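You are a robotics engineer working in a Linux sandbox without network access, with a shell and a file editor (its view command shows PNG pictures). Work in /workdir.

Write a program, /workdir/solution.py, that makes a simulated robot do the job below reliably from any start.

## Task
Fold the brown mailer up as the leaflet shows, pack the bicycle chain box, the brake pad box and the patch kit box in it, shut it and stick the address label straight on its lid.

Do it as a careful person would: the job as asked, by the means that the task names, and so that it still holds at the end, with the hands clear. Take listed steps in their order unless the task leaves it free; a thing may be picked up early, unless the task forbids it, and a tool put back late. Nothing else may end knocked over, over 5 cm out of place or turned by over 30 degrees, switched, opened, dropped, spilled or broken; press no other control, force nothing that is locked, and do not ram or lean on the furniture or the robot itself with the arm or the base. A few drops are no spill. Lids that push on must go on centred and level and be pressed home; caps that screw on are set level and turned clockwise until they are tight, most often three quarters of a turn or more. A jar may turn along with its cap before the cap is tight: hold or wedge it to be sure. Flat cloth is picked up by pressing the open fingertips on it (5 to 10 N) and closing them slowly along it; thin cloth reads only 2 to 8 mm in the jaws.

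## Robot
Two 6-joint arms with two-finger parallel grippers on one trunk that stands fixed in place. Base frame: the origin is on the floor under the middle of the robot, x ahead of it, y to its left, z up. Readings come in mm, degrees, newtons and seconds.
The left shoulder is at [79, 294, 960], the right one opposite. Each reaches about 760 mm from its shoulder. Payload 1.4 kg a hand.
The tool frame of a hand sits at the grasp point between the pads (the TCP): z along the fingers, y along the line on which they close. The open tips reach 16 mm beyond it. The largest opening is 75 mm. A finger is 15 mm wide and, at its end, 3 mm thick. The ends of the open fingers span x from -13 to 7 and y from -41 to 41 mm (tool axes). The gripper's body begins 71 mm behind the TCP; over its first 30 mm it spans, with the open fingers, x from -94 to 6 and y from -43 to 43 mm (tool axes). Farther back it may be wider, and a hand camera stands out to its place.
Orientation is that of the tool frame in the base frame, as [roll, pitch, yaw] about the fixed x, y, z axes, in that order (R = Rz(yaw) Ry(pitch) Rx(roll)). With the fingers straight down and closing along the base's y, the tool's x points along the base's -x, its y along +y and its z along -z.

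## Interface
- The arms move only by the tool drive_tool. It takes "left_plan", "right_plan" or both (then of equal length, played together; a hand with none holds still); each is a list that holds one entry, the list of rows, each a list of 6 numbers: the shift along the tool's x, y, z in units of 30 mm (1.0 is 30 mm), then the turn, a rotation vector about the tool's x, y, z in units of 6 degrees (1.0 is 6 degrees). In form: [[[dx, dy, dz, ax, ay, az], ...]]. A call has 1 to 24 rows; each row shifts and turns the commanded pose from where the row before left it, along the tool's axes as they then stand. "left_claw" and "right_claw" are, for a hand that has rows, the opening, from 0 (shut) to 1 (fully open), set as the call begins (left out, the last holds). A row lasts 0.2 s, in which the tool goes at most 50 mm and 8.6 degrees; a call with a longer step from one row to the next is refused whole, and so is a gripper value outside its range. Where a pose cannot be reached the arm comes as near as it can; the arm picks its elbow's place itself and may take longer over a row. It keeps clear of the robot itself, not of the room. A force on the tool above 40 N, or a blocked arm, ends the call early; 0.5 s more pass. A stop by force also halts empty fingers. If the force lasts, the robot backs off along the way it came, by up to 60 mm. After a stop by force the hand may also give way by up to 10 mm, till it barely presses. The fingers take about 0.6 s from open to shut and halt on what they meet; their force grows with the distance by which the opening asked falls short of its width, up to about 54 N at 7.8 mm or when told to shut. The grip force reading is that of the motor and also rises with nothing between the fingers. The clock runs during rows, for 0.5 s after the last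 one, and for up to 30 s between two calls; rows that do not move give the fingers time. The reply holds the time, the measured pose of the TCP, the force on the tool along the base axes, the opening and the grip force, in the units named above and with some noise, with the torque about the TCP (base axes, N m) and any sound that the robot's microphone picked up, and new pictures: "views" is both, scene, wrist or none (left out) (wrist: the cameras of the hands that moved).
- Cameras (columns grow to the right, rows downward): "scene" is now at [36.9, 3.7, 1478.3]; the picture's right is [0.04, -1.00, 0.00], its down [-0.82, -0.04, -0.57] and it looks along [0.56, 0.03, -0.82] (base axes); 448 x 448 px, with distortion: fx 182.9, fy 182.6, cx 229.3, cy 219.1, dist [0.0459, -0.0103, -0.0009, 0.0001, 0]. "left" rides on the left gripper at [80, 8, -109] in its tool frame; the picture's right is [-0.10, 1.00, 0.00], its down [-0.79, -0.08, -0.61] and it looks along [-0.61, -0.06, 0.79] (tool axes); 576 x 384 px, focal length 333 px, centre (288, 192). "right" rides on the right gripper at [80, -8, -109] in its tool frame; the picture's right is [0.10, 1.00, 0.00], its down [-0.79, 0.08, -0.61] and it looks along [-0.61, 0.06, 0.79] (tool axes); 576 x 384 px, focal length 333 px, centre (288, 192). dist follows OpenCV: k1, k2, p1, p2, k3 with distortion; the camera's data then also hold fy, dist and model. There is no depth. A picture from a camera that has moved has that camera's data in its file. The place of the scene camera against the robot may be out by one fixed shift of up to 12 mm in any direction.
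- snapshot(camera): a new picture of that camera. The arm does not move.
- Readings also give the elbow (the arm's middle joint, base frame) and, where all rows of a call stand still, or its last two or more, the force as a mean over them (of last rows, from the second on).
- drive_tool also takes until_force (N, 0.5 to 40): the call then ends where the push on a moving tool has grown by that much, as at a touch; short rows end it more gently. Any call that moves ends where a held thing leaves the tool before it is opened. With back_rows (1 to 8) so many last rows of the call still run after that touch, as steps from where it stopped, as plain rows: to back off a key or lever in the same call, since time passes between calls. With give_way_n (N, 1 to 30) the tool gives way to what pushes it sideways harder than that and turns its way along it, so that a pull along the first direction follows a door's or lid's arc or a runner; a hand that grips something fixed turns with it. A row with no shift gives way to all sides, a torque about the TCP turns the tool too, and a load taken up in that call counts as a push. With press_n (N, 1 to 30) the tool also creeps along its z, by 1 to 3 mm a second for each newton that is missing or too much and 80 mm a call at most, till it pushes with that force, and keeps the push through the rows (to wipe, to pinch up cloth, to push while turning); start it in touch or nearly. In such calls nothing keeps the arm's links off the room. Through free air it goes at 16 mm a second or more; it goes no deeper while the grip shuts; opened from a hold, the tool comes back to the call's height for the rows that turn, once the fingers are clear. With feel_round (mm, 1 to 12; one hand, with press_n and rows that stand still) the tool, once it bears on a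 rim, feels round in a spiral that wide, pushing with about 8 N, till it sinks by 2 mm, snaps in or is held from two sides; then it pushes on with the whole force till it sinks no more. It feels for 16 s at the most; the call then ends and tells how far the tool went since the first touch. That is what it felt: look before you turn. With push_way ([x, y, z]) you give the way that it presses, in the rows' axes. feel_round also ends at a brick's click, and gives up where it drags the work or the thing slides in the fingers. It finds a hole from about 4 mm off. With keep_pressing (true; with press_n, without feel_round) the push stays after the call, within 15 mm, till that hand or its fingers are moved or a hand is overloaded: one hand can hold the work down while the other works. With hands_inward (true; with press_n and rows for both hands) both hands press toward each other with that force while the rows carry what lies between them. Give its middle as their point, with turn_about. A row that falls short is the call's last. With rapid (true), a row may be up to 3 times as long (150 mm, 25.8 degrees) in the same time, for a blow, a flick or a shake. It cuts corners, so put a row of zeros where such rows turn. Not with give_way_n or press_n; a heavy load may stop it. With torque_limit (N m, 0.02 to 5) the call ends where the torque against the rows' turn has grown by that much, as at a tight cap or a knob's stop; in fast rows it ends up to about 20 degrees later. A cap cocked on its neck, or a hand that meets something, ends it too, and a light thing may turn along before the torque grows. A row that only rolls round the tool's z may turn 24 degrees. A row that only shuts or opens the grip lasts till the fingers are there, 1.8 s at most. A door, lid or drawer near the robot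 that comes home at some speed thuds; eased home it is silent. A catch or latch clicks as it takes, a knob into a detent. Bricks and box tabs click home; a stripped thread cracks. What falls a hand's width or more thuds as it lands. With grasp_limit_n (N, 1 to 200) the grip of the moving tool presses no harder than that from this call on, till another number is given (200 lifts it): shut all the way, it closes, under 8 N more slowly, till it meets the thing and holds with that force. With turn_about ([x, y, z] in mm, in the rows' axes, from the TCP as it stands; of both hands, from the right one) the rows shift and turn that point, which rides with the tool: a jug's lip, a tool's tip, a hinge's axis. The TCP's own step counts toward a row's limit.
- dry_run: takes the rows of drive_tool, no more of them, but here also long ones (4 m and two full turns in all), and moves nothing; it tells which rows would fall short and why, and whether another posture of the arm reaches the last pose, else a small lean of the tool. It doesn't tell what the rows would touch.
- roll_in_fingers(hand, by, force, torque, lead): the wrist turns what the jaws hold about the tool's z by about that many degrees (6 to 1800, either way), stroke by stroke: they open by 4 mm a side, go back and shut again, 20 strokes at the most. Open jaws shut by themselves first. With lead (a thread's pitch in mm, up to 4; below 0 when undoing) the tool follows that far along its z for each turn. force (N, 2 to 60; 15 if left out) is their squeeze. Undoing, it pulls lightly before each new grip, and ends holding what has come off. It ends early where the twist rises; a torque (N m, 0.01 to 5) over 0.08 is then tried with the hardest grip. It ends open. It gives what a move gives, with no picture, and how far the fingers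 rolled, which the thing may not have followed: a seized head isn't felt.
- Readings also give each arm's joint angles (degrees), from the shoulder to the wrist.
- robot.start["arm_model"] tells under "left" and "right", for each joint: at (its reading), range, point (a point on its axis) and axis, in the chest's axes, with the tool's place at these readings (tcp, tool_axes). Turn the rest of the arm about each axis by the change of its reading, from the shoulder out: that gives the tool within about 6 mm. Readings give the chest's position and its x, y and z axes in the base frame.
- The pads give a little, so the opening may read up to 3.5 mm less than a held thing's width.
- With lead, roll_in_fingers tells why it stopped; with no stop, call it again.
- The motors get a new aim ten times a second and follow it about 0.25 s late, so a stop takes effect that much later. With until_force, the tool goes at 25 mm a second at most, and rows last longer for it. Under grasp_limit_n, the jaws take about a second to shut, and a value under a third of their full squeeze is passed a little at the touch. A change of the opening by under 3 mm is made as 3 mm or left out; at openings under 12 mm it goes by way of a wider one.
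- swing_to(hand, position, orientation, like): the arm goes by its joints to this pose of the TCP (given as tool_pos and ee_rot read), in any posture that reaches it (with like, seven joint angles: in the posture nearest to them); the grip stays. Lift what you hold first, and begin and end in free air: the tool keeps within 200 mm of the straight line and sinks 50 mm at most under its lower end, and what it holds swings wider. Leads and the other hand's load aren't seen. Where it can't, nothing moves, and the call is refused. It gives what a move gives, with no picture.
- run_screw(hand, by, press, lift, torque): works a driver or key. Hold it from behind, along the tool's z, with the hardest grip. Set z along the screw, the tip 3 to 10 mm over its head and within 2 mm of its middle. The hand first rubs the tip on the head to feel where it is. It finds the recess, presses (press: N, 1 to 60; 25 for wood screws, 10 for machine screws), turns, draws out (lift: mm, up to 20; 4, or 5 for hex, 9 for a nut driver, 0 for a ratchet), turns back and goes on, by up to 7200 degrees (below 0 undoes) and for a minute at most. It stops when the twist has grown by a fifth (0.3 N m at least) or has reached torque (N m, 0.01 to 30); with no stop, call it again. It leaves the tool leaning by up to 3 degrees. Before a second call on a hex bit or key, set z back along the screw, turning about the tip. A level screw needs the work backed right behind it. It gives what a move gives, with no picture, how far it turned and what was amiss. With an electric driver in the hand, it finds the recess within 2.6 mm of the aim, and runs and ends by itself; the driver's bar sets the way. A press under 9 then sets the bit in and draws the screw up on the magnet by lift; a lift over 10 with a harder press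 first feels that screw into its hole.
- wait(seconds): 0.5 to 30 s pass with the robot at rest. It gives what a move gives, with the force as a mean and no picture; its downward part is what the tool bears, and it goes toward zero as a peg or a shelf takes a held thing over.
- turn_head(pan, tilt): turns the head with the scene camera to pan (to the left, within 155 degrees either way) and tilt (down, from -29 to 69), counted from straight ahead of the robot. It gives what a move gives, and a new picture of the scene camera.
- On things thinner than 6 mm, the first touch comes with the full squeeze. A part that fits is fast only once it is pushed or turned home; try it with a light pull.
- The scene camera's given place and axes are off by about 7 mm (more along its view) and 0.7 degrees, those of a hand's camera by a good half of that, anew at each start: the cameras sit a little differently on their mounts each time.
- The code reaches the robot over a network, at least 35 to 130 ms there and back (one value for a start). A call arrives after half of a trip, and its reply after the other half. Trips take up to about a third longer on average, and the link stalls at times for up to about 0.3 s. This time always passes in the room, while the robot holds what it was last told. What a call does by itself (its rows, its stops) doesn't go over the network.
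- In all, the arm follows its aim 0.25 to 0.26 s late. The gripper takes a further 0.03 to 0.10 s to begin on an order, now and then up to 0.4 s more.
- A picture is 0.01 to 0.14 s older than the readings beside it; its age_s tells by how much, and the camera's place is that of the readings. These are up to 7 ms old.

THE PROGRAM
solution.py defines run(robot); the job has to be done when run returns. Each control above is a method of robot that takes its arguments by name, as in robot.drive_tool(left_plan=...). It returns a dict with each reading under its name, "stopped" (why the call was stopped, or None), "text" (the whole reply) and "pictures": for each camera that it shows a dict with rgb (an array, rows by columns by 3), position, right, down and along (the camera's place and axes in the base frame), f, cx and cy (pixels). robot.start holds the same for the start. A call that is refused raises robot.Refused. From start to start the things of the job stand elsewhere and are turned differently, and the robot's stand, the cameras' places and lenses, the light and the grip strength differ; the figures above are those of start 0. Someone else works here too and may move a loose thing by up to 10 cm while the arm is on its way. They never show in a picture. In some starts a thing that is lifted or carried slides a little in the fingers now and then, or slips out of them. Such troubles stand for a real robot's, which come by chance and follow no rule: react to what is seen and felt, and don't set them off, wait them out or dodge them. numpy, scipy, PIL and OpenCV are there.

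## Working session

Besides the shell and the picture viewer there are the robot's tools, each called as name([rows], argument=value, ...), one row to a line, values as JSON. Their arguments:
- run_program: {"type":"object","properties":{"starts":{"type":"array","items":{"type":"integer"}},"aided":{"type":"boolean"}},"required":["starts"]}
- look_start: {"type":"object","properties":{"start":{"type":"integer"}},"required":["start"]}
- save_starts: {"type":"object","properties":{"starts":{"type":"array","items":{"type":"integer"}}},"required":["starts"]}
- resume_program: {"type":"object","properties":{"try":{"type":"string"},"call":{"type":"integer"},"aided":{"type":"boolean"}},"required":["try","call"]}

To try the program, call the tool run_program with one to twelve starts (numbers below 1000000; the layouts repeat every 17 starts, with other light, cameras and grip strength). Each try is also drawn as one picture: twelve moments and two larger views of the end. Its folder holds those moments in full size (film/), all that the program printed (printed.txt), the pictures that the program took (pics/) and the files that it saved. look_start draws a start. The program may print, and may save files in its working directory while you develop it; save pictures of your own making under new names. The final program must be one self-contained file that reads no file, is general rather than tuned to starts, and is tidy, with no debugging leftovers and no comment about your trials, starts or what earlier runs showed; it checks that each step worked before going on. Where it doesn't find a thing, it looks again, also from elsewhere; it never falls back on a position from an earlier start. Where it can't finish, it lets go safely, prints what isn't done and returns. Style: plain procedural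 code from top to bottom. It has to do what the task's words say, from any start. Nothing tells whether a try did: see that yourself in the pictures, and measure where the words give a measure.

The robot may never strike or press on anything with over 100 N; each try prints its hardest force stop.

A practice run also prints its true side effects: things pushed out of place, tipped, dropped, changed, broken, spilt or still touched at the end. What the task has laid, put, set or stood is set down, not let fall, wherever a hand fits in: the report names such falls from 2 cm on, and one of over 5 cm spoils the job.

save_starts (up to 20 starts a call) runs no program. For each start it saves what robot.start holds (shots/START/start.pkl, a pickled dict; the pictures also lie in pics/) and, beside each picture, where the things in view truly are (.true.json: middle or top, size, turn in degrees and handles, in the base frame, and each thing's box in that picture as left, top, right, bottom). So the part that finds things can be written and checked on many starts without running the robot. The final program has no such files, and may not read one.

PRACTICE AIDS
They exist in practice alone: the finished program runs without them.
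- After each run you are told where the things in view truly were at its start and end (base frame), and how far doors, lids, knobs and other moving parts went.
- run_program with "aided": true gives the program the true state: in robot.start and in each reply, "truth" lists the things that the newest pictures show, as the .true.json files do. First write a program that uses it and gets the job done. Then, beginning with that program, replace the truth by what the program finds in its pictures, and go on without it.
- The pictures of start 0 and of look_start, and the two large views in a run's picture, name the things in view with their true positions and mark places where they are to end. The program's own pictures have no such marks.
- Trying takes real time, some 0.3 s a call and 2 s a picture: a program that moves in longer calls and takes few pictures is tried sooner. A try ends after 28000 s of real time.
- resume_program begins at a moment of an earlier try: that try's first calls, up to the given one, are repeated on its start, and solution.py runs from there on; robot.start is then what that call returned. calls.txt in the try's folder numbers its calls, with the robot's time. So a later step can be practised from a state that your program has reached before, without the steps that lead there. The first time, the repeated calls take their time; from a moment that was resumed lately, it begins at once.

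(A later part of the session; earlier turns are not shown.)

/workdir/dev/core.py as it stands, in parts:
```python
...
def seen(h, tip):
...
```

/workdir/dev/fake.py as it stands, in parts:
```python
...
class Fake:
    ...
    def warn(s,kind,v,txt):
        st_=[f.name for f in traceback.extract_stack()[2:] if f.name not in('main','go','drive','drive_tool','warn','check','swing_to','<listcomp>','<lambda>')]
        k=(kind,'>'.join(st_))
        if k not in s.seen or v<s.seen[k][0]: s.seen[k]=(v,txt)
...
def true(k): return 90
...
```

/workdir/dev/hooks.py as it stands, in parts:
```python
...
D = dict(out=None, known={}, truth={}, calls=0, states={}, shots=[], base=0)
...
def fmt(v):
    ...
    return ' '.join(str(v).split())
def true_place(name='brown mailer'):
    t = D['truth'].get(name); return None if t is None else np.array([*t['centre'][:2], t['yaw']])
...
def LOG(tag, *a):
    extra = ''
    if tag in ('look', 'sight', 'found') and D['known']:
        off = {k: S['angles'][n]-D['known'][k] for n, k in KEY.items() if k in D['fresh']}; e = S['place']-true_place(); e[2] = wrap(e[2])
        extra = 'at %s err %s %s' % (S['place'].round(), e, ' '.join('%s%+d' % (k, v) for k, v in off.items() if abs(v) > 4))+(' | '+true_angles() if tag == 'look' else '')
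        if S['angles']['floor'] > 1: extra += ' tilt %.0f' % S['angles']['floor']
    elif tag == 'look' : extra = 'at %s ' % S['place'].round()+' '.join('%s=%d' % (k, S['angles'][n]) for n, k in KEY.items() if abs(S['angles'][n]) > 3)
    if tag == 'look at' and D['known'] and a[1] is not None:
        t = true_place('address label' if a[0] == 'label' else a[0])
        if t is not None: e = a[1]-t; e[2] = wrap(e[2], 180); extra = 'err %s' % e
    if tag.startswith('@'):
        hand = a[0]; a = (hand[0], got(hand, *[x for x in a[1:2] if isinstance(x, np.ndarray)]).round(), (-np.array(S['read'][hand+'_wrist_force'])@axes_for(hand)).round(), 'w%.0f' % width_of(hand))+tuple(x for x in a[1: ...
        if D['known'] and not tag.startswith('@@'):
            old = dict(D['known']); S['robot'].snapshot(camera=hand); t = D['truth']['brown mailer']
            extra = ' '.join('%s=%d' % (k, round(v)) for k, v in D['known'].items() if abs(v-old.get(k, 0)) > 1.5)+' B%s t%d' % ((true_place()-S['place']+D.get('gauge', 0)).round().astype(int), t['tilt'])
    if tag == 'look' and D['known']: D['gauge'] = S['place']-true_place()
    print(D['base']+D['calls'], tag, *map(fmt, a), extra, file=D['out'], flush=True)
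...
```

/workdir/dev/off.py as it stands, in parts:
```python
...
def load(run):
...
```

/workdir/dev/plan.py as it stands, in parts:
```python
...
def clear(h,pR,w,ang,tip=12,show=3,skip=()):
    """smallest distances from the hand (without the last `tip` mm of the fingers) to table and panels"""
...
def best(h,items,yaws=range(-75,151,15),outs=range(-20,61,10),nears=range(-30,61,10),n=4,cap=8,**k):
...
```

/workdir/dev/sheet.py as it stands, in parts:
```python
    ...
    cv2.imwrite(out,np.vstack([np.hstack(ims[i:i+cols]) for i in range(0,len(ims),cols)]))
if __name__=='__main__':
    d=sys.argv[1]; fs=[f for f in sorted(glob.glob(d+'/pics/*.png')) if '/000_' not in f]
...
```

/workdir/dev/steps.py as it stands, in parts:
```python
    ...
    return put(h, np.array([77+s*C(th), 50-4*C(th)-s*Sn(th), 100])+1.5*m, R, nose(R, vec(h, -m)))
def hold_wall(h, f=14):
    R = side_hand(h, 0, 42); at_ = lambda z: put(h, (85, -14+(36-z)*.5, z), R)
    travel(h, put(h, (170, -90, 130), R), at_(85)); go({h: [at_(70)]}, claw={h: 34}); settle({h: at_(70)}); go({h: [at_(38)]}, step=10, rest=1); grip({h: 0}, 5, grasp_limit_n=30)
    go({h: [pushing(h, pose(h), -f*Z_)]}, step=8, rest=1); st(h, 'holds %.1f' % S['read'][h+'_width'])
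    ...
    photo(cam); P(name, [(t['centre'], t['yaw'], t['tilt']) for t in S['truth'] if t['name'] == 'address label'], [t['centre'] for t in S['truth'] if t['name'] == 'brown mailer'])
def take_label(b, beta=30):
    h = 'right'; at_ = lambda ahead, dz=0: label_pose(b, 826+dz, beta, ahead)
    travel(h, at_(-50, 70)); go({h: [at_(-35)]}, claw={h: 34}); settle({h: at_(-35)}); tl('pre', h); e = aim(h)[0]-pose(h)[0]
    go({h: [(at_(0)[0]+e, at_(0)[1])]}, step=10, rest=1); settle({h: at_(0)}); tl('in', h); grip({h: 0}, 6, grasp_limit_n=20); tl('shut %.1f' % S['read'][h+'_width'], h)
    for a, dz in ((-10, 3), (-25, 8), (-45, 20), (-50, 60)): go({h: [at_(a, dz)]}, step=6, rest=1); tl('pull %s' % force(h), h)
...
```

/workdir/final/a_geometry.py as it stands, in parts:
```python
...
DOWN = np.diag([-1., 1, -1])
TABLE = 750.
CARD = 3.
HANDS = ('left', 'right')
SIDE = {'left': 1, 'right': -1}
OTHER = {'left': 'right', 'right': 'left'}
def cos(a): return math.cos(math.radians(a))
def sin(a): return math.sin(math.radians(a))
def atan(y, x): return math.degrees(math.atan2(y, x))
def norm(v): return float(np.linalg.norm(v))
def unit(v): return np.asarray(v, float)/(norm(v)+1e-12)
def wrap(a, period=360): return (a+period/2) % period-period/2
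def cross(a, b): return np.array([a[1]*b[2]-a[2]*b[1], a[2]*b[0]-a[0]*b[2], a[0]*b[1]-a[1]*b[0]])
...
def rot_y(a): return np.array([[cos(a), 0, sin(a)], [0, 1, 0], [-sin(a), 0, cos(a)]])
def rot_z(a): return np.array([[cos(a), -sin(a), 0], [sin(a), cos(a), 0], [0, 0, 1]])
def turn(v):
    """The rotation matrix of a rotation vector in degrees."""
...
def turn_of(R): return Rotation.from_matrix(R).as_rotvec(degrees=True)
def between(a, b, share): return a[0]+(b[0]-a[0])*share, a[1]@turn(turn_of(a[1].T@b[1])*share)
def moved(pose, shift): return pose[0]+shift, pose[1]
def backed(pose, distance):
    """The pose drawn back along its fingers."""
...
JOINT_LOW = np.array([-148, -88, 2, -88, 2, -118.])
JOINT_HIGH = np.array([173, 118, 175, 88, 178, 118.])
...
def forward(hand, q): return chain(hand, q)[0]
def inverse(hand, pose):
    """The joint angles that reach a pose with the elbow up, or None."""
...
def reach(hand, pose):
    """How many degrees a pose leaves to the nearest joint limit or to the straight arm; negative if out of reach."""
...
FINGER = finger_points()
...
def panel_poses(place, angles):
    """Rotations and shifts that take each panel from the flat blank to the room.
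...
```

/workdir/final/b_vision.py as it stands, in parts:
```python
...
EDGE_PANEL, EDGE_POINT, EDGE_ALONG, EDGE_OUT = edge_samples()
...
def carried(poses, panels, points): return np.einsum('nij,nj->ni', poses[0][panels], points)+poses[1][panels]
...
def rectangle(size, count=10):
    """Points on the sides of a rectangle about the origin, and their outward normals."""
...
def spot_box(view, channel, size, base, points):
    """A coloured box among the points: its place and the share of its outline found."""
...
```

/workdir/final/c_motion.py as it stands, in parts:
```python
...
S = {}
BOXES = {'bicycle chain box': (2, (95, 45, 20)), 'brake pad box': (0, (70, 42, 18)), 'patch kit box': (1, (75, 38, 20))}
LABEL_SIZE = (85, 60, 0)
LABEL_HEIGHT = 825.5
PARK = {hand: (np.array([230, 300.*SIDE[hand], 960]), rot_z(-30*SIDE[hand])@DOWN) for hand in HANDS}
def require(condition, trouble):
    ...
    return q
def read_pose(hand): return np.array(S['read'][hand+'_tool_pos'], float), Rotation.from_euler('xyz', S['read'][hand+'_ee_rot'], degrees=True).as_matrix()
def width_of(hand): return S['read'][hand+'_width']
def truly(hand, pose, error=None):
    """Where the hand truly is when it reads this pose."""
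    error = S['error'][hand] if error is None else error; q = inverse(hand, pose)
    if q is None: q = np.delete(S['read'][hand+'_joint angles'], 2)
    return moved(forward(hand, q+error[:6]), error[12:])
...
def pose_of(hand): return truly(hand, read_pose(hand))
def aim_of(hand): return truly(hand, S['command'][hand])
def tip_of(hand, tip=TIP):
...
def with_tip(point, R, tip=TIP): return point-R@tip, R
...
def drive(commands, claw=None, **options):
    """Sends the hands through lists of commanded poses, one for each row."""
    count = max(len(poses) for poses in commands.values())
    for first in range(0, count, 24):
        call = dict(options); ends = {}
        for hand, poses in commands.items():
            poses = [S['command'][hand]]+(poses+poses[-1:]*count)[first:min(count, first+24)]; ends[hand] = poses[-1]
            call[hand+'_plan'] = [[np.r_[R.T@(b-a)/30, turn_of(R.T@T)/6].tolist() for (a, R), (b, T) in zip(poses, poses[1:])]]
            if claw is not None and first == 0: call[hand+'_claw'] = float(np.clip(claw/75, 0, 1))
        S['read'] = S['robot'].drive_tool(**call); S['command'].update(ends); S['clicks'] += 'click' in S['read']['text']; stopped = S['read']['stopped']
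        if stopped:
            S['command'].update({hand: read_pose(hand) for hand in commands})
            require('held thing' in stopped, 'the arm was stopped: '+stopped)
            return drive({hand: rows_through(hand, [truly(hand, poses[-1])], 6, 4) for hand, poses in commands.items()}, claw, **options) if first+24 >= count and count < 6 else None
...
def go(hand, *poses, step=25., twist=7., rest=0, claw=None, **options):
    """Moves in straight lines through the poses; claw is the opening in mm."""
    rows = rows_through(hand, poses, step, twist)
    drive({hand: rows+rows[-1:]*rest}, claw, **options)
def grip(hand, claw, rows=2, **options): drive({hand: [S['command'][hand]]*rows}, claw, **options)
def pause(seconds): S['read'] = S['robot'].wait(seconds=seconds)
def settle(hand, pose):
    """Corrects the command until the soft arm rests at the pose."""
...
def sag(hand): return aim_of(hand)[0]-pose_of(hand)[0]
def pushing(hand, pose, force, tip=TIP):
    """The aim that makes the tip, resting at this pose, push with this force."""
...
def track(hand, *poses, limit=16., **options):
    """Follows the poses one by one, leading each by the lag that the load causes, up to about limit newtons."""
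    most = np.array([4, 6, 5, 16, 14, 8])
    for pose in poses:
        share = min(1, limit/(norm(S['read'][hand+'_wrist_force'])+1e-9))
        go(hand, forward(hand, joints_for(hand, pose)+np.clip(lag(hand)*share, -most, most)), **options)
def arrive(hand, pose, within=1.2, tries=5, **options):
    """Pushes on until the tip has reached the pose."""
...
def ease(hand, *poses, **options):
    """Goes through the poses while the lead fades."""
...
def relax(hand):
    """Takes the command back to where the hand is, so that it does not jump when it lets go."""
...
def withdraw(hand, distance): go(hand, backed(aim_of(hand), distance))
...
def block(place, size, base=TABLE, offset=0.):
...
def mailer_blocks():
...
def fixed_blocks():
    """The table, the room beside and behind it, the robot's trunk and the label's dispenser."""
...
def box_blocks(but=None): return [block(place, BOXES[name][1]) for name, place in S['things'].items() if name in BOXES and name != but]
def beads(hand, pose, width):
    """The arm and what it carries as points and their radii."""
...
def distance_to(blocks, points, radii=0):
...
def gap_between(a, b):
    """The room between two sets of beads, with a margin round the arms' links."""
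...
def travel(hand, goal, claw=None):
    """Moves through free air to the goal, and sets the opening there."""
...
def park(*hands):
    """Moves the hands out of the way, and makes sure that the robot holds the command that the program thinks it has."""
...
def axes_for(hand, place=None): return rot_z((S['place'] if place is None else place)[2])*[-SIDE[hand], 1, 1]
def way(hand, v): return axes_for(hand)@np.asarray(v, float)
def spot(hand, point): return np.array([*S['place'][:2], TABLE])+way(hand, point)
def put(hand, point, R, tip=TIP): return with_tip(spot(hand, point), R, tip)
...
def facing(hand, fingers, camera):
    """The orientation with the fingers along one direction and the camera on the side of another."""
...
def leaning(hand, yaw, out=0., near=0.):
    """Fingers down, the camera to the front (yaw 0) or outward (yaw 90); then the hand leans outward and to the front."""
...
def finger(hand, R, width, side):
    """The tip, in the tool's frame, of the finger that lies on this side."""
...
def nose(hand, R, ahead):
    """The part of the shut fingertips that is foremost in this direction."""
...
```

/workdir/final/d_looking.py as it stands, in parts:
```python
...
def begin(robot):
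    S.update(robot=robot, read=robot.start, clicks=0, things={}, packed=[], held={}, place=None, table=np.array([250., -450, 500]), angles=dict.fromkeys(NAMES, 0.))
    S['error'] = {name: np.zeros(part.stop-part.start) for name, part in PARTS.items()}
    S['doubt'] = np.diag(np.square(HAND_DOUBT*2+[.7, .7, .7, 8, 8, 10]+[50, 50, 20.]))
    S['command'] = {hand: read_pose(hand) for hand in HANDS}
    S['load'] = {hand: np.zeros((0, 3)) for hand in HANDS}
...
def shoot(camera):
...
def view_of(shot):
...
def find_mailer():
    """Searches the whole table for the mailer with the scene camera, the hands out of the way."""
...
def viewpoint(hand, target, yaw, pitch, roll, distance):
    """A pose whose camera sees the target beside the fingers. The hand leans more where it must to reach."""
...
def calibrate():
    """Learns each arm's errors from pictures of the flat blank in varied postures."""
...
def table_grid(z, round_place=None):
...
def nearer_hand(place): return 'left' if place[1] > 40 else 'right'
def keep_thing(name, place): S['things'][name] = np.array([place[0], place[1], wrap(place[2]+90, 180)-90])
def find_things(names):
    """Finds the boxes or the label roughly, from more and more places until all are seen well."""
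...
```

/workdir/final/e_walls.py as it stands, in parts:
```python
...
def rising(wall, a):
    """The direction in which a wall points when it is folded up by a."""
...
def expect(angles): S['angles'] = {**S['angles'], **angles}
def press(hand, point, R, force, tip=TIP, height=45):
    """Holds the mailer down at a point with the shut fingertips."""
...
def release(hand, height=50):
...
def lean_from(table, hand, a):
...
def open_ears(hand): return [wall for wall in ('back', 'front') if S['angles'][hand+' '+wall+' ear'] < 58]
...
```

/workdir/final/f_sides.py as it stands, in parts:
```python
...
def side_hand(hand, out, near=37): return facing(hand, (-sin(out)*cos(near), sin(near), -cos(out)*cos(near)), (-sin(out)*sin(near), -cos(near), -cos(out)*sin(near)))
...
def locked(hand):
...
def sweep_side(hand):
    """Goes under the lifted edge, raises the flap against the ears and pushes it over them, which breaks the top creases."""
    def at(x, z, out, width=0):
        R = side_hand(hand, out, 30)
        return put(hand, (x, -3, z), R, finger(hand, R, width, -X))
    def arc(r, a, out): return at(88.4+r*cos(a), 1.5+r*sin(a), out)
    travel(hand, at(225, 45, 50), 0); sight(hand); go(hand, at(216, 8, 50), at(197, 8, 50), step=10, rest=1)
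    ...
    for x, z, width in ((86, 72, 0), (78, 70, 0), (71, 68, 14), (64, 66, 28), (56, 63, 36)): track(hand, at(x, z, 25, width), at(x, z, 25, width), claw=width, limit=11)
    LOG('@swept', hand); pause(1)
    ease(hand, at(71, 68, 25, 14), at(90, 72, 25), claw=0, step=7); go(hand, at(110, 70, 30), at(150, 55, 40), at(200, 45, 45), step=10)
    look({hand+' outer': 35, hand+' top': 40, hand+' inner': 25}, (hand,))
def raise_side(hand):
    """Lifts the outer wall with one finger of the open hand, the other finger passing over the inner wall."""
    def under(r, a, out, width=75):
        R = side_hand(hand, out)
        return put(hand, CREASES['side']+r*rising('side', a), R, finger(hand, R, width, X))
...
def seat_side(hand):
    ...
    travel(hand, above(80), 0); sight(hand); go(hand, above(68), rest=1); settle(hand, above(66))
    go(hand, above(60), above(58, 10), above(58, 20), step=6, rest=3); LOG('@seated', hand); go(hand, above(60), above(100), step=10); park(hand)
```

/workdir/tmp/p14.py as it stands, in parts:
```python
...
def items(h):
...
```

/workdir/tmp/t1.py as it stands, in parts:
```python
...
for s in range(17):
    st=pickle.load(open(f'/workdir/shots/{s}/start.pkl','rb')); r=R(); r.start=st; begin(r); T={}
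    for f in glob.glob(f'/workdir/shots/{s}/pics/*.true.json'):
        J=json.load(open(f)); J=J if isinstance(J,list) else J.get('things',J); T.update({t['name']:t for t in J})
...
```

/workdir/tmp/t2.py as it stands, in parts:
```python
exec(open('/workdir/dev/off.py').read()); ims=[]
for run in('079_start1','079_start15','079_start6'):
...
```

```bash
cd /workdir; python3 - <<'E'
s=open('final/f_sides.py').read()
a=s.index("    LOG('@swept', hand); pause(1)"); b=s.index("def raise_side")
s=s[:a]+'''    LOG('@swept', hand); ease(hand, at(71, 70, 25, 36), at(80, 90, 25, 36), at(90, 125, 25, 36), step=8)
    look({hand+' top': 48, hand+' inner': 5}, (hand,))
'''+s[b:]
open('final/f_sides.py','w').write(s)
E
cat > final/g_boxes.py <<'E'
#: The three boxes. Each has a place in the mailer, the hand's lean there, and the leans along the box with which it may be taken for that
STOWAGE = {'bicycle chain box': ((0, 12, 18), (90, 12, 15), (12, 6, 18)), 'brake pad box': ((-27, 4, 32), (0, 0, 40), (40, 44)), 'patch kit box': ((27, 4, 32), (0, 0, 40), (40, 44))}
ANY_LEAN = (0, 10, 20, 30, 40)
def footprint(name, place): return block(place, BOXES[name][1])[1]+rectangle(BOXES[name][1], 5)[0]@rot_z(place[2]).T
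def grasp_for(hand, name, place, leans, blocks):
    """The roomiest pose with the jaws across a box, and its lean; None if there is none."""
    width = BOXES[name][1][1]+24; best = (3, None)
    for lean in leans:
        for yaw in (place[2], place[2]+180):
            pose = with_tip(np.array([place[0], place[1], TABLE+9]), rot_z(yaw)@rot_y(-lean)@DOWN); room = min(reach(hand, pose), reach(hand, moved(pose, 50*Z)), 10)
            if room > best[0]: room = min(room, distance_to(blocks, *beads(hand, pose, width))-2)-lean/100
            if room > best[0]: best = (room, (pose, lean))
    return best[1]
def surroundings(name): return fixed_blocks()+box_blocks(name)+mailer_blocks()
def holds(hand, name): return abs(width_of(hand)-BOXES[name][1][1]+1.5) < 4
def pick(hand, name, pose):
    length, width, height = BOXES[name][1]
    travel(hand, moved(pose, 45*Z), width+24); go(hand, moved(pose, 25*Z)); settle(hand, moved(pose, 25*Z))
    go(hand, moved(pose, sag(hand)), step=10, rest=1); grip(hand, 0, 6, grasp_limit_n=14); LOG('picked', name, width_of(hand), pose_of(hand)[0]-pose[0])
    require(holds(hand, name), 'the '+name+' is not between the fingers')
    outline = footprint(name, S['things'].pop(name)); S['load'][hand] = (np.vstack([outline-Z*height/2, outline+Z*height/2])-pose[0])@pose[1]; S['carried'][hand] = name
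    go(hand, moved(pose, 35*Z), step=12)
def open_hand(hand, claw):
    relax(hand); grip(hand, claw, 3); S['load'][hand] = np.zeros((0, 3)); S['carried'].pop(hand, None)
def set_down(hand, name, place, pose):
    travel(hand, moved(pose, 35*Z)); require(holds(hand, name), 'the '+name+' slipped out')
    go(hand, moved(pose, 18*Z)); settle(hand, moved(pose, 18*Z)); go(hand, moved(pose, sag(hand)*[1, 1, .5]-2*Z), step=8, rest=1)
    open_hand(hand, BOXES[name][1][1]+24); keep_thing(name, place); go(hand, moved(pose, 50*Z))
def pull(hand, name):
    """Draws a box that is too far to grasp toward the shoulder with a fingertip on its top."""
    place = S['things'][name]; toward = unit([80-place[0], 300*SIDE[hand]-place[1], 0]); top = np.array([*place[:2], TABLE+BOXES[name][1][2]])
    options = [with_tip(top, rot_z(atan(-toward[1], -toward[0]))@rot_y(-lean)@DOWN, TIP_EDGE) for lean in (28, 36, 44, 52)]; pose = max(options, key=lambda pose: min(6, reach(hand, moved(pose, 30*Z))))
    room = fixed_blocks()[4:]+box_blocks(name)+mailer_blocks(); ways = [length*rot_z(aside)@toward for length in (90, 60, 35) for aside in (0, 25, -25, 50, -50)]
    shift = max(ways, key=lambda shift: min(12, distance_to(room, footprint(name, place+shift)-Z*8))); end = moved(pose, shift)
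    travel(hand, moved(pose, 30*Z), 0); go(hand, moved(pose, 12*Z)); settle(hand, moved(pose, 12*Z))
    go(hand, pose, pushing(hand, pose, -6*Z), *[pushing(hand, moved(pose, shift*share), 3.5*unit(shift)-6*Z) for share in (.1, 1)], pushing(hand, end, -6*Z), end, moved(end, 50*Z), step=8)
    keep_thing(name, place+shift)
def free_place(hand, name, lean, keep_out):
    """A free place to set a box down with this lean: if possible one from which it can be taken for packing."""
    front, right, left = S['table']; blocks = surroundings(name); others = keep_out+blocks[1:]; now = S['things'][name]
    places = [np.array([x, y*SIDE[hand], yaw]) for x in np.arange(front+50, 680, 20) for y in np.arange(100, 520, 20) for yaw in (0, 30, -30, 60, -60, 90) if right+55 < y*SIDE[hand] < left-55]
    places.sort(key=lambda place: norm((place-now)[:2])+.5*abs(place[2])); free = [place for place in places if distance_to(others, footprint(name, place)-8*Z) > 22 and footprint(name, place)[:, 0].min() > front+8]
    for leans in (STOWAGE[name][2], (lean,)):
        for place in free:
            grasp = grasp_for(hand, name, place, (lean,), blocks)
            if grasp and grasp_for(hand, name, place, leans, fixed_blocks()+box_blocks(name)+S['open mailer']): return place, grasp[0]
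    return None
def shift_box(hand, name, keep_out):
    """Moves a box to a better place, or at least nearer."""
    for leans in (ANY_LEAN[:2], ANY_LEAN[2:3], ANY_LEAN[3:]):
        grasp = grasp_for(hand, name, S['things'][name], leans, surroundings(name)); goal = grasp and free_place(hand, name, grasp[1], keep_out)
        if goal:
            LOG('shift', name, S['things'][name], grasp[1], goal[0]); pick(hand, name, grasp[0]); set_down(hand, name, *goal)
            return
    LOG('pull', name, S['things'][name]); pull(hand, name)
def work_area():
    """Blocks over the parts of the table that the mailer and the fingers pass over from now on."""
    stages = S['stages']; flat = max(S['angles']['front'], S['angles']['back']) < 25; blocks = [block(stages['work'], (620, 130, 40), offset=-32)]
    places = [S['place'], stages['flat'], stages['stood'], stages['over'], stages['work']] if flat else [S['place'], stages['work']]
    for a, b in zip(places, places[1:]):
        change = np.array([*(b-a)[:2], wrap(b[2]-a[2])])
        for share in np.linspace(0, 1, 2+int(abs(change[2])/15)):
            blocks += [block(a+change*share, (410, 100, 40)), block(a+change*share, (260, 210, 40))]+[block(a+change*share, (230, 150, 40), offset=172)]*(flat and b is stages['flat'])
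    return blocks
def in_the_way(): return [name for name in BOXES if name in S['things'] and distance_to(work_area(), footprint(name, S['things'][name])) < 5]
def clear_away(name):
    hand = nearer_hand(S['things'][name]); look_at(hand, name)
    if name in in_the_way(): shift_box(hand, name, work_area())
    park(hand)
def stowed(hand, name):
    """Looks into the mailer: does the box lie at its place there?"""
    point = np.array(STOWAGE[name][0]); base = TABLE+CARD+20*(point[2] > 25); middle = spot('right', point)
    travel(hand, viewpoint(hand, middle, 10, 0, 0, 300), 0)
    place, share = spot_box(view_of(shoot(hand)), *BOXES[name], base, table_grid(base+15, middle)); LOG('stowed', name, place, share); park(hand)
    if share < .3: return False
    corners = (footprint(name, place)-spot('right', 0*Z))@axes_for('right'); LOG('extent', corners.min(0)[:2], corners.max(0)[:2])
    return bool((abs(corners[:, :2]) < [82, 54]).all())
def stow(hand, name):
    point, lean, _ = STOWAGE[name]; R = leaning(hand, *lean); back = 10 if point[2] < 25 else 6
    def above(forward, z): return put(hand, (-SIDE[hand]*point[0], point[1]+forward, z), R)
    travel(hand, above(-45, 105)); go(hand, above(-back, 82)); settle(hand, above(-back, 82)); offset = sag(hand)
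    require(holds(hand, name), 'the '+name+' slipped out'); sight(hand)
    go(hand, moved(above(-back/2, (point[2]+82)/2), offset*[1, 1, .5]), moved(above(0, point[2]), offset*[1, 1, .3]), step=8, rest=1); LOG('@down', hand)
    open_hand(hand, BOXES[name][1][1]+7); go(hand, backed(aim_of(hand), 25), above(-back-10, 100), step=12)
def pack(name):
    if name not in S['things']: find_things([name])
    hand = nearer_hand(S['things'][name]); place = look_at(hand, name); grasp = grasp_for(hand, name, place, STOWAGE[name][2], surroundings(name))
    if grasp is None:
        shift_box(hand, name, []); park(hand)
        return
    pick(hand, name, grasp[0]); stow(hand, name)
    if stowed(hand, name): S['packed'].append(name)
    look()
E
cat > final/h_lid.py <<'E'
#: The lid: its wings, its tuck flap, and shutting it. Leans are counted from upright toward the front
WING_LEANS = [(0, 0, 55, 9), (60, 0, 55, 7), (100, -20, 52, 15), (135, -32, 45, 32), (165, -40, 32, 48)]
SHUTTING = ((38, 64, 9, 38), (43, 80, 13, 37), (48, 95, 18, 36), (53, 107, 24, 34), (57, 114, 28, 33), (62, 113, 30, 31), (67, 108, 30, 27))
def leant(a): return np.array([0, -sin(a), cos(a)])
def lid_lean(): return S['angles']['back']+S['angles']['lid']-90
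def lid_crease(): return CREASES['back']+54.8*rising('back', S['angles']['back'])
def hold_wall(hand):
    """Pinches a side wall and bears down on it."""
    def at(z): return put(hand, (85, 4-z/2, z), side_hand(hand, 0, 42))
    travel(hand, at(85), 34); sight(hand); go(hand, at(70)); settle(hand, at(70)); go(hand, at(38), step=10, rest=1); grip(hand, 0, 5, grasp_limit_n=30)
    require(3 < width_of(hand) < 14, 'the side wall is not between the fingers')
    go(hand, pushing(hand, pose_of(hand), -14*Z), step=8, rest=1); LOG('@wall', hand)
def leave_wall(hand):
    relax(hand); grip(hand, 30, 3); withdraw(hand, 60); park(hand)
def fold_wing(hand):
    def behind(a):
        lean = lid_lean(); inward = leant(lean+90); outside = sin(a)*X-cos(a)*inward; R = lean_from(WING_LEANS, hand, a)
        return put(hand, lid_crease()+77*X+43.7*leant(lean)+36*(cos(a)*X+sin(a)*inward)+(4*cos(a)-.8)*inward+1.5*outside, R, nose(hand, R, -outside))
    hold_wall(OTHER[hand]); first = min(S['angles'][hand+' wing']-30, 30)
    travel(hand, backed(behind(first), 50), 0); sight(hand); go(hand, behind(first), step=12); settle(hand, behind(first))
    for a in np.arange(160, first+20, -15)[::-1]:
        track(hand, behind(a), step=6, limit=10); arrive(hand, behind(a), 4, 2, limit=10)
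    arrive(hand, behind(160), 2); LOG('@wing', hand); pause(2)
    ease(hand, *[behind(a) for a in (135, 110, 85)], step=10); go(hand, behind(65), backed(behind(65), 55))
    expect({hand+' wing': 92}); park(hand); leave_wall(OTHER[hand]); look()
def bend_tuck():
    """Pinches the tuck flap near its crease and bends it forward."""
    hand = 'right'; most = 86; rest = S['angles']['tuck']
    def pinching(a):
        along = leant(lid_lean()+a)
        return put(hand, lid_crease()+28*X+95*leant(lid_lean())+9*along, facing(hand, -along-X, X))
    hold_wall('left'); travel(hand, backed(pinching(rest), 70), 50); sight(hand); settle(hand, backed(pinching(rest), 70))
    go(hand, pinching(rest), step=12); settle(hand, pinching(rest)); grip(hand, 0, 5, grasp_limit_n=25)
    track(hand, *[pinching(a) for a in np.linspace(rest, most, 8)[1:]], twist=6, limit=6); arrive(hand, pinching(most), 2, 2, limit=6); LOG('@tuck', hand); pause(2)
    ease(hand, pinching(most-15), pinching(.56*most), twist=6, rest=1); relax(hand); grip(hand, 30, 3); withdraw(hand, 65)
    expect({'tuck': 48}); park(hand); leave_wall('left'); look()
def hold_top(hand):
    """Presses on the top of a side wall, clear of the closing lid."""
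    R = side_hand(hand, 24, 20); tip = finger(hand, R, 2.6, X)+6*X
    def above(z): return put(hand, (85, -8, z), R, tip)
    travel(hand, above(80), 0); sight(hand); go(hand, above(64), rest=1); settle(hand, above(63))
    go(hand, pushing(hand, moved(above(58), sag(hand)*[1, 1, 0]), -3*Z, tip), step=3, rest=2)
    go(hand, pushing(hand, pose_of(hand), -18*Z, tip), step=6, rest=2); S['held'][hand] = moved(above(60), way(hand, 2*X)); LOG('@on top', hand, tip)
def behind_lid(hand, lean, below, slant, width):
    """The rear fingertip on the lid, this far below the tuck's crease. Returns the pose and the opening."""
    R = facing(hand, -cos(38)*leant(slant)-sin(38)*X, X); point = lid_crease()+12*X+(95-below)*leant(lean)+3.2*leant(lean-90)
    return put(hand, point, R, finger(hand, R, width, leant(slant-90))+5*X), width
def astride(hand, lean, tuck, below, along):
    """The same with the front fingertip on the tuck flap, which it bends to the angle tuck."""
    span = along*leant(lean+tuck)+3.2*leant(lean+tuck-90)+below*leant(lean)-3.2*leant(lean-90)
    return behind_lid(hand, lean, below, atan(-span[2], -span[1]), norm(span)-3.4)
def shut_lid():
    """Lowers the lid with one finger while the other steers the tuck flap in behind the front wall."""
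    hand = 'right'; first = lid_lean()-8; hold_top('left'); pose, width = behind_lid(hand, first, 12, -10, 75)
    travel(hand, moved(pose, way(hand, (35, 0, 42))), 75); sight(hand); pose, width = behind_lid(hand, first, 12, -10, 75); go(hand, pose, step=12); settle(hand, pose)
    stages = [behind_lid(hand, lean, 11-lean/10, -12-lean/5, 75) for lean in (2, 12, 22, 32) if lean > first]+[behind_lid(hand, 34, 8, -18, 46)]
    stages += [astride(hand, *stage) for stage in SHUTTING]+[behind_lid(hand, lean, below, 16, 71) for lean, below in ((72, 28), (80, 24), (88, 22))]
    for goal, opening in stages:
        count = int(abs(opening-width)/9)+1
        for share in np.arange(1, count+1)/count: track(hand, between(pose, goal, share), claw=width+(opening-width)*share, step=7, limit=9)
        arrive(hand, goal, 2.5, 2, limit=9); pose, width = goal, opening; LOG('@shut', hand)
    go(hand, pushing(hand, behind_lid(hand, 90, 22, 16, 71)[0], -7*Z), step=5, rest=4); go(hand, pose, moved(pose, 10*Z), step=4, rest=2); go(hand, moved(pose, 70*Z), step=8)
    expect({'lid': 90, 'tuck': 90}); park(hand); release('left'); park('left'); look()
E
cat > final/i_label.py <<'E'
#: The label
def at_label(place, height, pitch, ahead=0.):
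    """The jaws above and below the near edge of a label that lies at this place, the fingers pitched down."""
    flat = rot_z(place[2]); fingers = flat@[0, cos(pitch), -sin(pitch)]; R = np.array([flat[:, 0], cross(fingers, flat[:, 0]), fingers]).T
    return with_tip(np.array([place[0], place[1], height])+(ahead-17)*flat[:, 1], R)
def take_label():
    """Pinches the label where it juts from its dispenser and rocks it until it comes off."""
    hand = 'right'; place = look_at(hand, 'label'); blocks = fixed_blocks()[:4]+mailer_blocks()
    def room(pitch): return min(min(reach(hand, pose), distance_to(blocks, *beads(hand, pose, 34))/2) for pose in (at_label(place, LABEL_HEIGHT, pitch, ahead) for ahead in (0, -35)))
    pitch = max((28, 34, 40, 46, 52), key=lambda pitch: min(room(pitch), 6)); ready = at_label(place, LABEL_HEIGHT, pitch, -35); pose = at_label(place, LABEL_HEIGHT, pitch); LOG('pitch', pitch, room(pitch))
    travel(hand, moved(ready, 25*Z), 36); go(hand, ready); settle(hand, ready); LOG('@ready', hand); go(hand, moved(pose, sag(hand)), step=10, rest=1); settle(hand, pose)
    grip(hand, 0, 6, grasp_limit_n=20); tip = tip_of(hand); R = pose_of(hand)[1]; axis = unit(cross(Z, R[:, 0]))
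    for a in (10, -10, 14, -14, 18, -18, 22, -22):
        rolled = turn(axis*a)@R; go(hand, pushing(hand, with_tip(tip, rolled), 3*Z), step=5, twist=4, rest=2, claw=0, grasp_limit_n=200)
        short = turn_of(rolled@pose_of(hand)[1].T)@axis*np.sign(a); LOG('rock', a, short)
        if short < 2: break
    go(hand, with_tip(tip+25*Z, R), with_tip(tip+60*Z, R), step=10)
def stick_label():
    hand = 'right'; take_label()
    def laying(hang, pitch, back=0.): return at_label([*spot(hand, (20, 1.5, 0))[:2], S['place'][2]], TABLE+56+46*sin(hang), pitch, 47-46*cos(hang)-back)
    travel(hand, moved(laying(31, 25), 40*Z)); go(hand, moved(laying(31, 25), 10*Z)); settle(hand, moved(laying(31, 25), 10*Z)); offset = sag(hand)*[1, 1, .6]
    travel('left', viewpoint('left', spot(hand, (20, 0, 70)), 75, 15, 0, 290), 0); LOG('@held', 'left'); LOG('@held', hand)
    for hang, pitch in ((31, 25), (24, 24), (16, 23), (9, 22), (5, 22)): go(hand, moved(laying(hang, pitch), offset), step=4, rest=1)
    press('left', np.array([-5, 16, 56]), leaning('left', 0, 12, 0), 12); relax(hand); grip(hand, 8, 3)
    track(hand, *[laying(8, 22, back) for back in (8, 16, 26, 40)], step=4, rest=1, limit=6); go(hand, moved(aim_of(hand), 50*Z)); park(hand); release('left'); park('left'); look(); S['labelled'] = True
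E
cat > final/j_main.py <<'E'
#: The job
def choose_stages():
    """The places at which the mailer is worked on."""
    front = S['table'][0]
    S['stages'] = {'flat': np.array([max(400, front+120), 70, -80.]), 'stood': np.array([385, 35, -67.]), 'over': np.array([408, 70, -66.]), 'work': np.array([418, 88, -90.])}
    S['open mailer'] = [block(S['stages']['work'], (186, 108, 58)), block(S['stages']['work'], (250, 10, 200), offset=52)]
def next_step():
    """The first thing that is still to do, as its description, a function and its arguments; None when all is done."""
    angles = S['angles']; unlocked = [hand for hand in HANDS[::-1] if not locked(hand)]
    for name in in_the_way() if unlocked else []: return 'moving the '+name+' aside', clear_away, name
    if len(unlocked) == 2:
        if max(angles['front'], angles['back']) < 25: return 'raising the front and back walls', raise_walls
        if angles['back'] < 68: return 'folding the back wall', fold_back
        if angles['front'] < 70: return 'folding the front wall', fold_front
    for hand in unlocked:
        if open_ears(hand): return 'folding the '+hand+' ears', fold_ears, hand
    for hand in unlocked: return 'folding the '+hand+' side wall', fold_side, hand
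    for hand in HANDS:
        if hand not in S['seated']: return 'seating the '+hand+' side wall', seat_side, hand
    for name in BOXES:
        if name not in S['packed']: return 'packing the '+name, pack, name
    if angles['lid'] < 80:
        for hand in HANDS[::-1]:
            if angles[hand+' wing'] < 80: return 'folding the '+hand+' wing', fold_wing, hand
        if angles['tuck'] < 35: return 'bending the tuck flap', bend_tuck
        return 'shutting the lid', shut_lid
    if not S['labelled']: return 'sticking the label on', stick_label
def let_go():
    """Frees both hands from whatever they touch and moves them out of the way."""
    for hand in HANDS:
        if norm(pose_of(hand)[0]-PARK[hand][0]) > 30 and tip_of(hand)[2] < TABLE+200:
            open_hand(hand, min(75, width_of(hand)+14)); away = backed(aim_of(hand), 50)
            if reach(hand, away) > 0: go(hand, away, step=12)
    S['held'].clear(); park(*HANDS)
def prepare(robot):
    begin(robot); park(*HANDS); S['read'] = robot.turn_head(pan=0, tilt=58)
    find_mailer(); calibrate(); find_things([*BOXES, 'label']); look_at('right', 'label'); park('right'); choose_stages()
def work(last=None):
    tries = {}
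    while step := next_step():
        what, action, *arguments = step; tries[what] = tries.get(what, 0)+1; LOG('STEP', what)
        if last and what.startswith(last): return
        require(tries[what] <= D.get('tries', 5), what+' did not succeed')
        try: action(*arguments)
        except (RuntimeError, S['robot'].Refused) as trouble:
            print('Trouble while '+what+':', trouble); LOG('TROUBLE', trouble); let_go(); look()
def run(robot):
    prepare(robot); work()
E
python3 - <<'E'
s=open('final/d_looking.py').read()
s=s.replace("packed=[], held={},","packed=[], seated=[], labelled=False, held={}, carried={},")
open('final/d_looking.py','w').write(s)
s=open('final/f_sides.py').read()
s=s.replace("go(hand, above(60), above(100), step=10); park(hand)","go(hand, above(60), above(100), step=10); S['seated'].append(hand); park(hand)")
open('final/f_sides.py','w').write(s)
E
cat > dev/dry.py <<'E'
"""kinematic dry run over the layouts: python3 dev/dry.py 0,1,2 [first step] [last step]"""
exec(open('/workdir/dev/off.py').read()); import json
class Refused(Exception): pass
FOOT=[]
class Fake:
    Refused=Refused
    def __init__(s,st): s.start=st; s.seen={}; s.p={h:(np.array(st[h+'_tool_pos']),Rotation.from_euler('xyz',st[h+'_ee_rot'],degrees=True).as_matrix()) for h in HANDS}; s.w={h:75 for h in HANDS}; s.t=0; s.n=0
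    def warn(s,kind,v,txt=''):
        names=[f.name for f in traceback.extract_stack()[3:] if f.name not in('go','drive','drive_tool','warn','check','<listcomp>','<lambda>','track','work','arrive','ease','settle','grip','relax')]
        k=(kind,'>'.join(names[-2:]))
        if k not in s.seen or v<s.seen[k][0]: s.seen[k]=(v,txt)
    def check(s,h):
        q=inverse(h,s.p[h]); m=np.minimum(q-JOINT_LOW,JOINT_HIGH-q)
        if m.min()<2: s.warn('limit '+h[0],m.min(),'j%d'%(m.argmin()+1))
        if q[2]<19: s.warn('straight '+h[0],q[2]-14)
        B={k:beads(k,s.p[k],s.w[k]) for k in HANDS}; g=gap_between(B['left'],B['right'])
        if g<8: s.warn('gap',g)
        pts,rad=B[h]; fb=fixed_blocks(); nf=2*len(FINGER); fn=[f.name for f in traceback.extract_stack()]
        for nm,bl,i0,lim in (('table',fb[:1],nf,3),('room',fb[1:4],0,5),('feeder',fb[4:],nf if 'take_label' in fn else 0,12),('box',box_blocks(),nf if 'shift_box' in fn or 'pick' in fn else 0,3)):
            i1=len(pts)-len(S['load'][h]) if nm=='table' else len(pts)
            if bl and (d:=distance_to(bl,pts[i0:i1],rad[i0:i1]))<lim: s.warn(nm+' '+h[0],d)
        if 'travel' in fn and S['place'] is not None and (d:=distance_to(mailer_blocks(),pts,rad))<4: s.warn('mailer '+h[0],d)
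        if 'label' in S['things'] and S['place'] is not None and 'slide' not in fn and (d:=distance_to(fb[4:],carried(panel_poses(S['place'],S['angles']),EDGE_PANEL,EDGE_POINT)))<8: s.warn('card-feeder',d)
        if not {'shift_box','pack','take_label'}&set(fn): FOOT.append((pts-rad[:,None]*Z)[pts[:,2]-rad<TABLE+28])
    def reply(s):
        r=dict(time=s.t,stopped=None,text='')
        for h in HANDS:
            w=s.w[h]; fn=[f.name for f in traceback.extract_stack()]
            if w==0 and 'hold_wall' in fn: w=8
            if w==0 and ('pick' in fn and h==s.last or h in S['carried']): w=BOXES[S['carried'].get(h,D.get('name'))][1][1]-1
            r.update({h+'_tool_pos':s.p[h][0].tolist(),h+'_ee_rot':Rotation.from_matrix(s.p[h][1]).as_euler('xyz',degrees=True).tolist(),h+'_width':w,h+'_wrist_force':[0,0,0],h+'_joint angles':np.insert(inverse(h,s.p[h]),2,0).tolist()})
        s.n+=1; return r
    def drive_tool(s,**k):
        n=max(len(k[h+'_plan'][0]) for h in HANDS if h+'_plan' in k); s.t+=.2*n+.6
        for i in range(n):
            for h in HANDS:
                if h+'_plan' in k:
                    if h+'_claw' in k: s.w[h]=k[h+'_claw']*75
                    r=np.array(k[h+'_plan'][0][i]); p,R=s.p[h]; s.last=h
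                    if norm(r[:3])*30>50 or norm(r[3:])*6>8.6: s.warn('row',0,str(r))
                    s.p[h]=(p+R@r[:3]*30,R@turn(r[3:]*6))
                    if (i%2==0 or i==n-1) and norm(r)>1e-6: s.check(h)
        return s.reply()
    def wait(s,seconds): s.t+=seconds; return s.reply()
def truths(s):
    T={}
    for f in glob.glob(f'/workdir/shots/{s}/pics/*.true.json'):
        J=json.load(open(f)); J=J if isinstance(J,list) else J.get('things',J); T.update({t['name']:np.array([*t['centre'][:2],t['yaw']]) for t in J if 'centre' in t and 'yaw' in t})
    if s==2: T['brake pad box']=np.array([560,260,30.])
    return T
EDGES=[350,250,350,350,300,300,350,250,300,300,300,300,300,300,250,300,300]; RIGHTS=[-500,-510,-500,-350,-500,-360,-425,-510,-408,-350,-480,-420,-400,-350,-510,-545,-412]
def look(expected=None,hands=HANDS):
    expect(expected or {})
    for hand in hands: travel(hand,look_pose(hand,0),0); park(hand)
def look_pose(hand,a): return viewpoint(hand, spot(hand, (0, 15, 40)), 50, 12, 0, 340)
def sight(hand): pass
def look_at(hand,name): D['name']=name; return S['things'][name]
def stowed(hand,name): return True
def LOG(tag,*a):
    if tag in('shift','pull','TROUBLE','pitch'): D['ev'].append(tag+' '+' '.join(fmt(x.round() if isinstance(x,np.ndarray) else x)[:40].replace('bicycle ','').replace(' box','') for x in a))
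def dry(s,first=None,last=None,stages=None):
    st=pickle.load(open(f'/workdir/shots/{s}/start.pkl','rb')); F=Fake(st); begin(F); T=truths(s); S['place']=T['brown mailer']; S['place'][2]=wrap(S['place'][2]+90)-90; D['ev']=[]; D['tries']=4
    S['table']=np.array([EDGES[s],RIGHTS[s],RIGHTS[s]+950.])
    for n in BOXES: keep_thing(n,T[n])
    keep_thing('label',T['address label']); choose_stages(); S['stages'].update(stages or {})
    try:
        park(*HANDS)
        if first: first(); F.seen={}
        work(last)
    except Exception as e: D['ev'].append('CRASH %s %r'%([(f.name,f.lineno) for f in traceback.extract_tb(sys.exc_info()[2])[-4:]],e))
    return F
def report(s,F):
    print('==',s,'calls',F.n,'t',round(F.t),{k:v.round().astype(int).tolist() for k,v in S['stages'].items()} if D.get('showstages') else '',' | '.join(D['ev'])); print('   ','; '.join('%s %s %d%s'%(*k,v[0],' '+v[1] if v[1] else '') for k,v in F.seen.items()),flush=True)
if __name__=='__main__' and len(sys.argv)>1:
    for s in map(int,sys.argv[1].split(',')): report(s,dry(s,last=sys.argv[2] if len(sys.argv)>2 else None))
E
time python3 dev/dry.py 12
```

```text
Trouble while raising the front and back walls: the right arm cannot reach there
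Trouble while raising the front and back walls: the right arm cannot reach there
Trouble while raising the front and back walls: the right arm cannot reach there
Trouble while raising the front and back walls: the right arm cannot reach there
== 12 calls 204 t 403  pull brake pad [ 646. 288. -110.] | shift patch kit [ 405. -228. -153.] 0 [ 410. -280. 0.] | TROUBLE the right arm cannot reach there | TROUBLE the right arm cannot reach there | TROUBLE the right arm cannot reach there | TROUBLE the right arm cannot reach there | CRASH [('dry', 69), ('work', 43), ('require', 8)] RuntimeError('raising the front and back walls did not succeed')
    table l tip_up>press -40; table l let_go -37; mailer l park>travel 0
real	0m9.343s
user	0m9.250s
sys	0m0.164s
```

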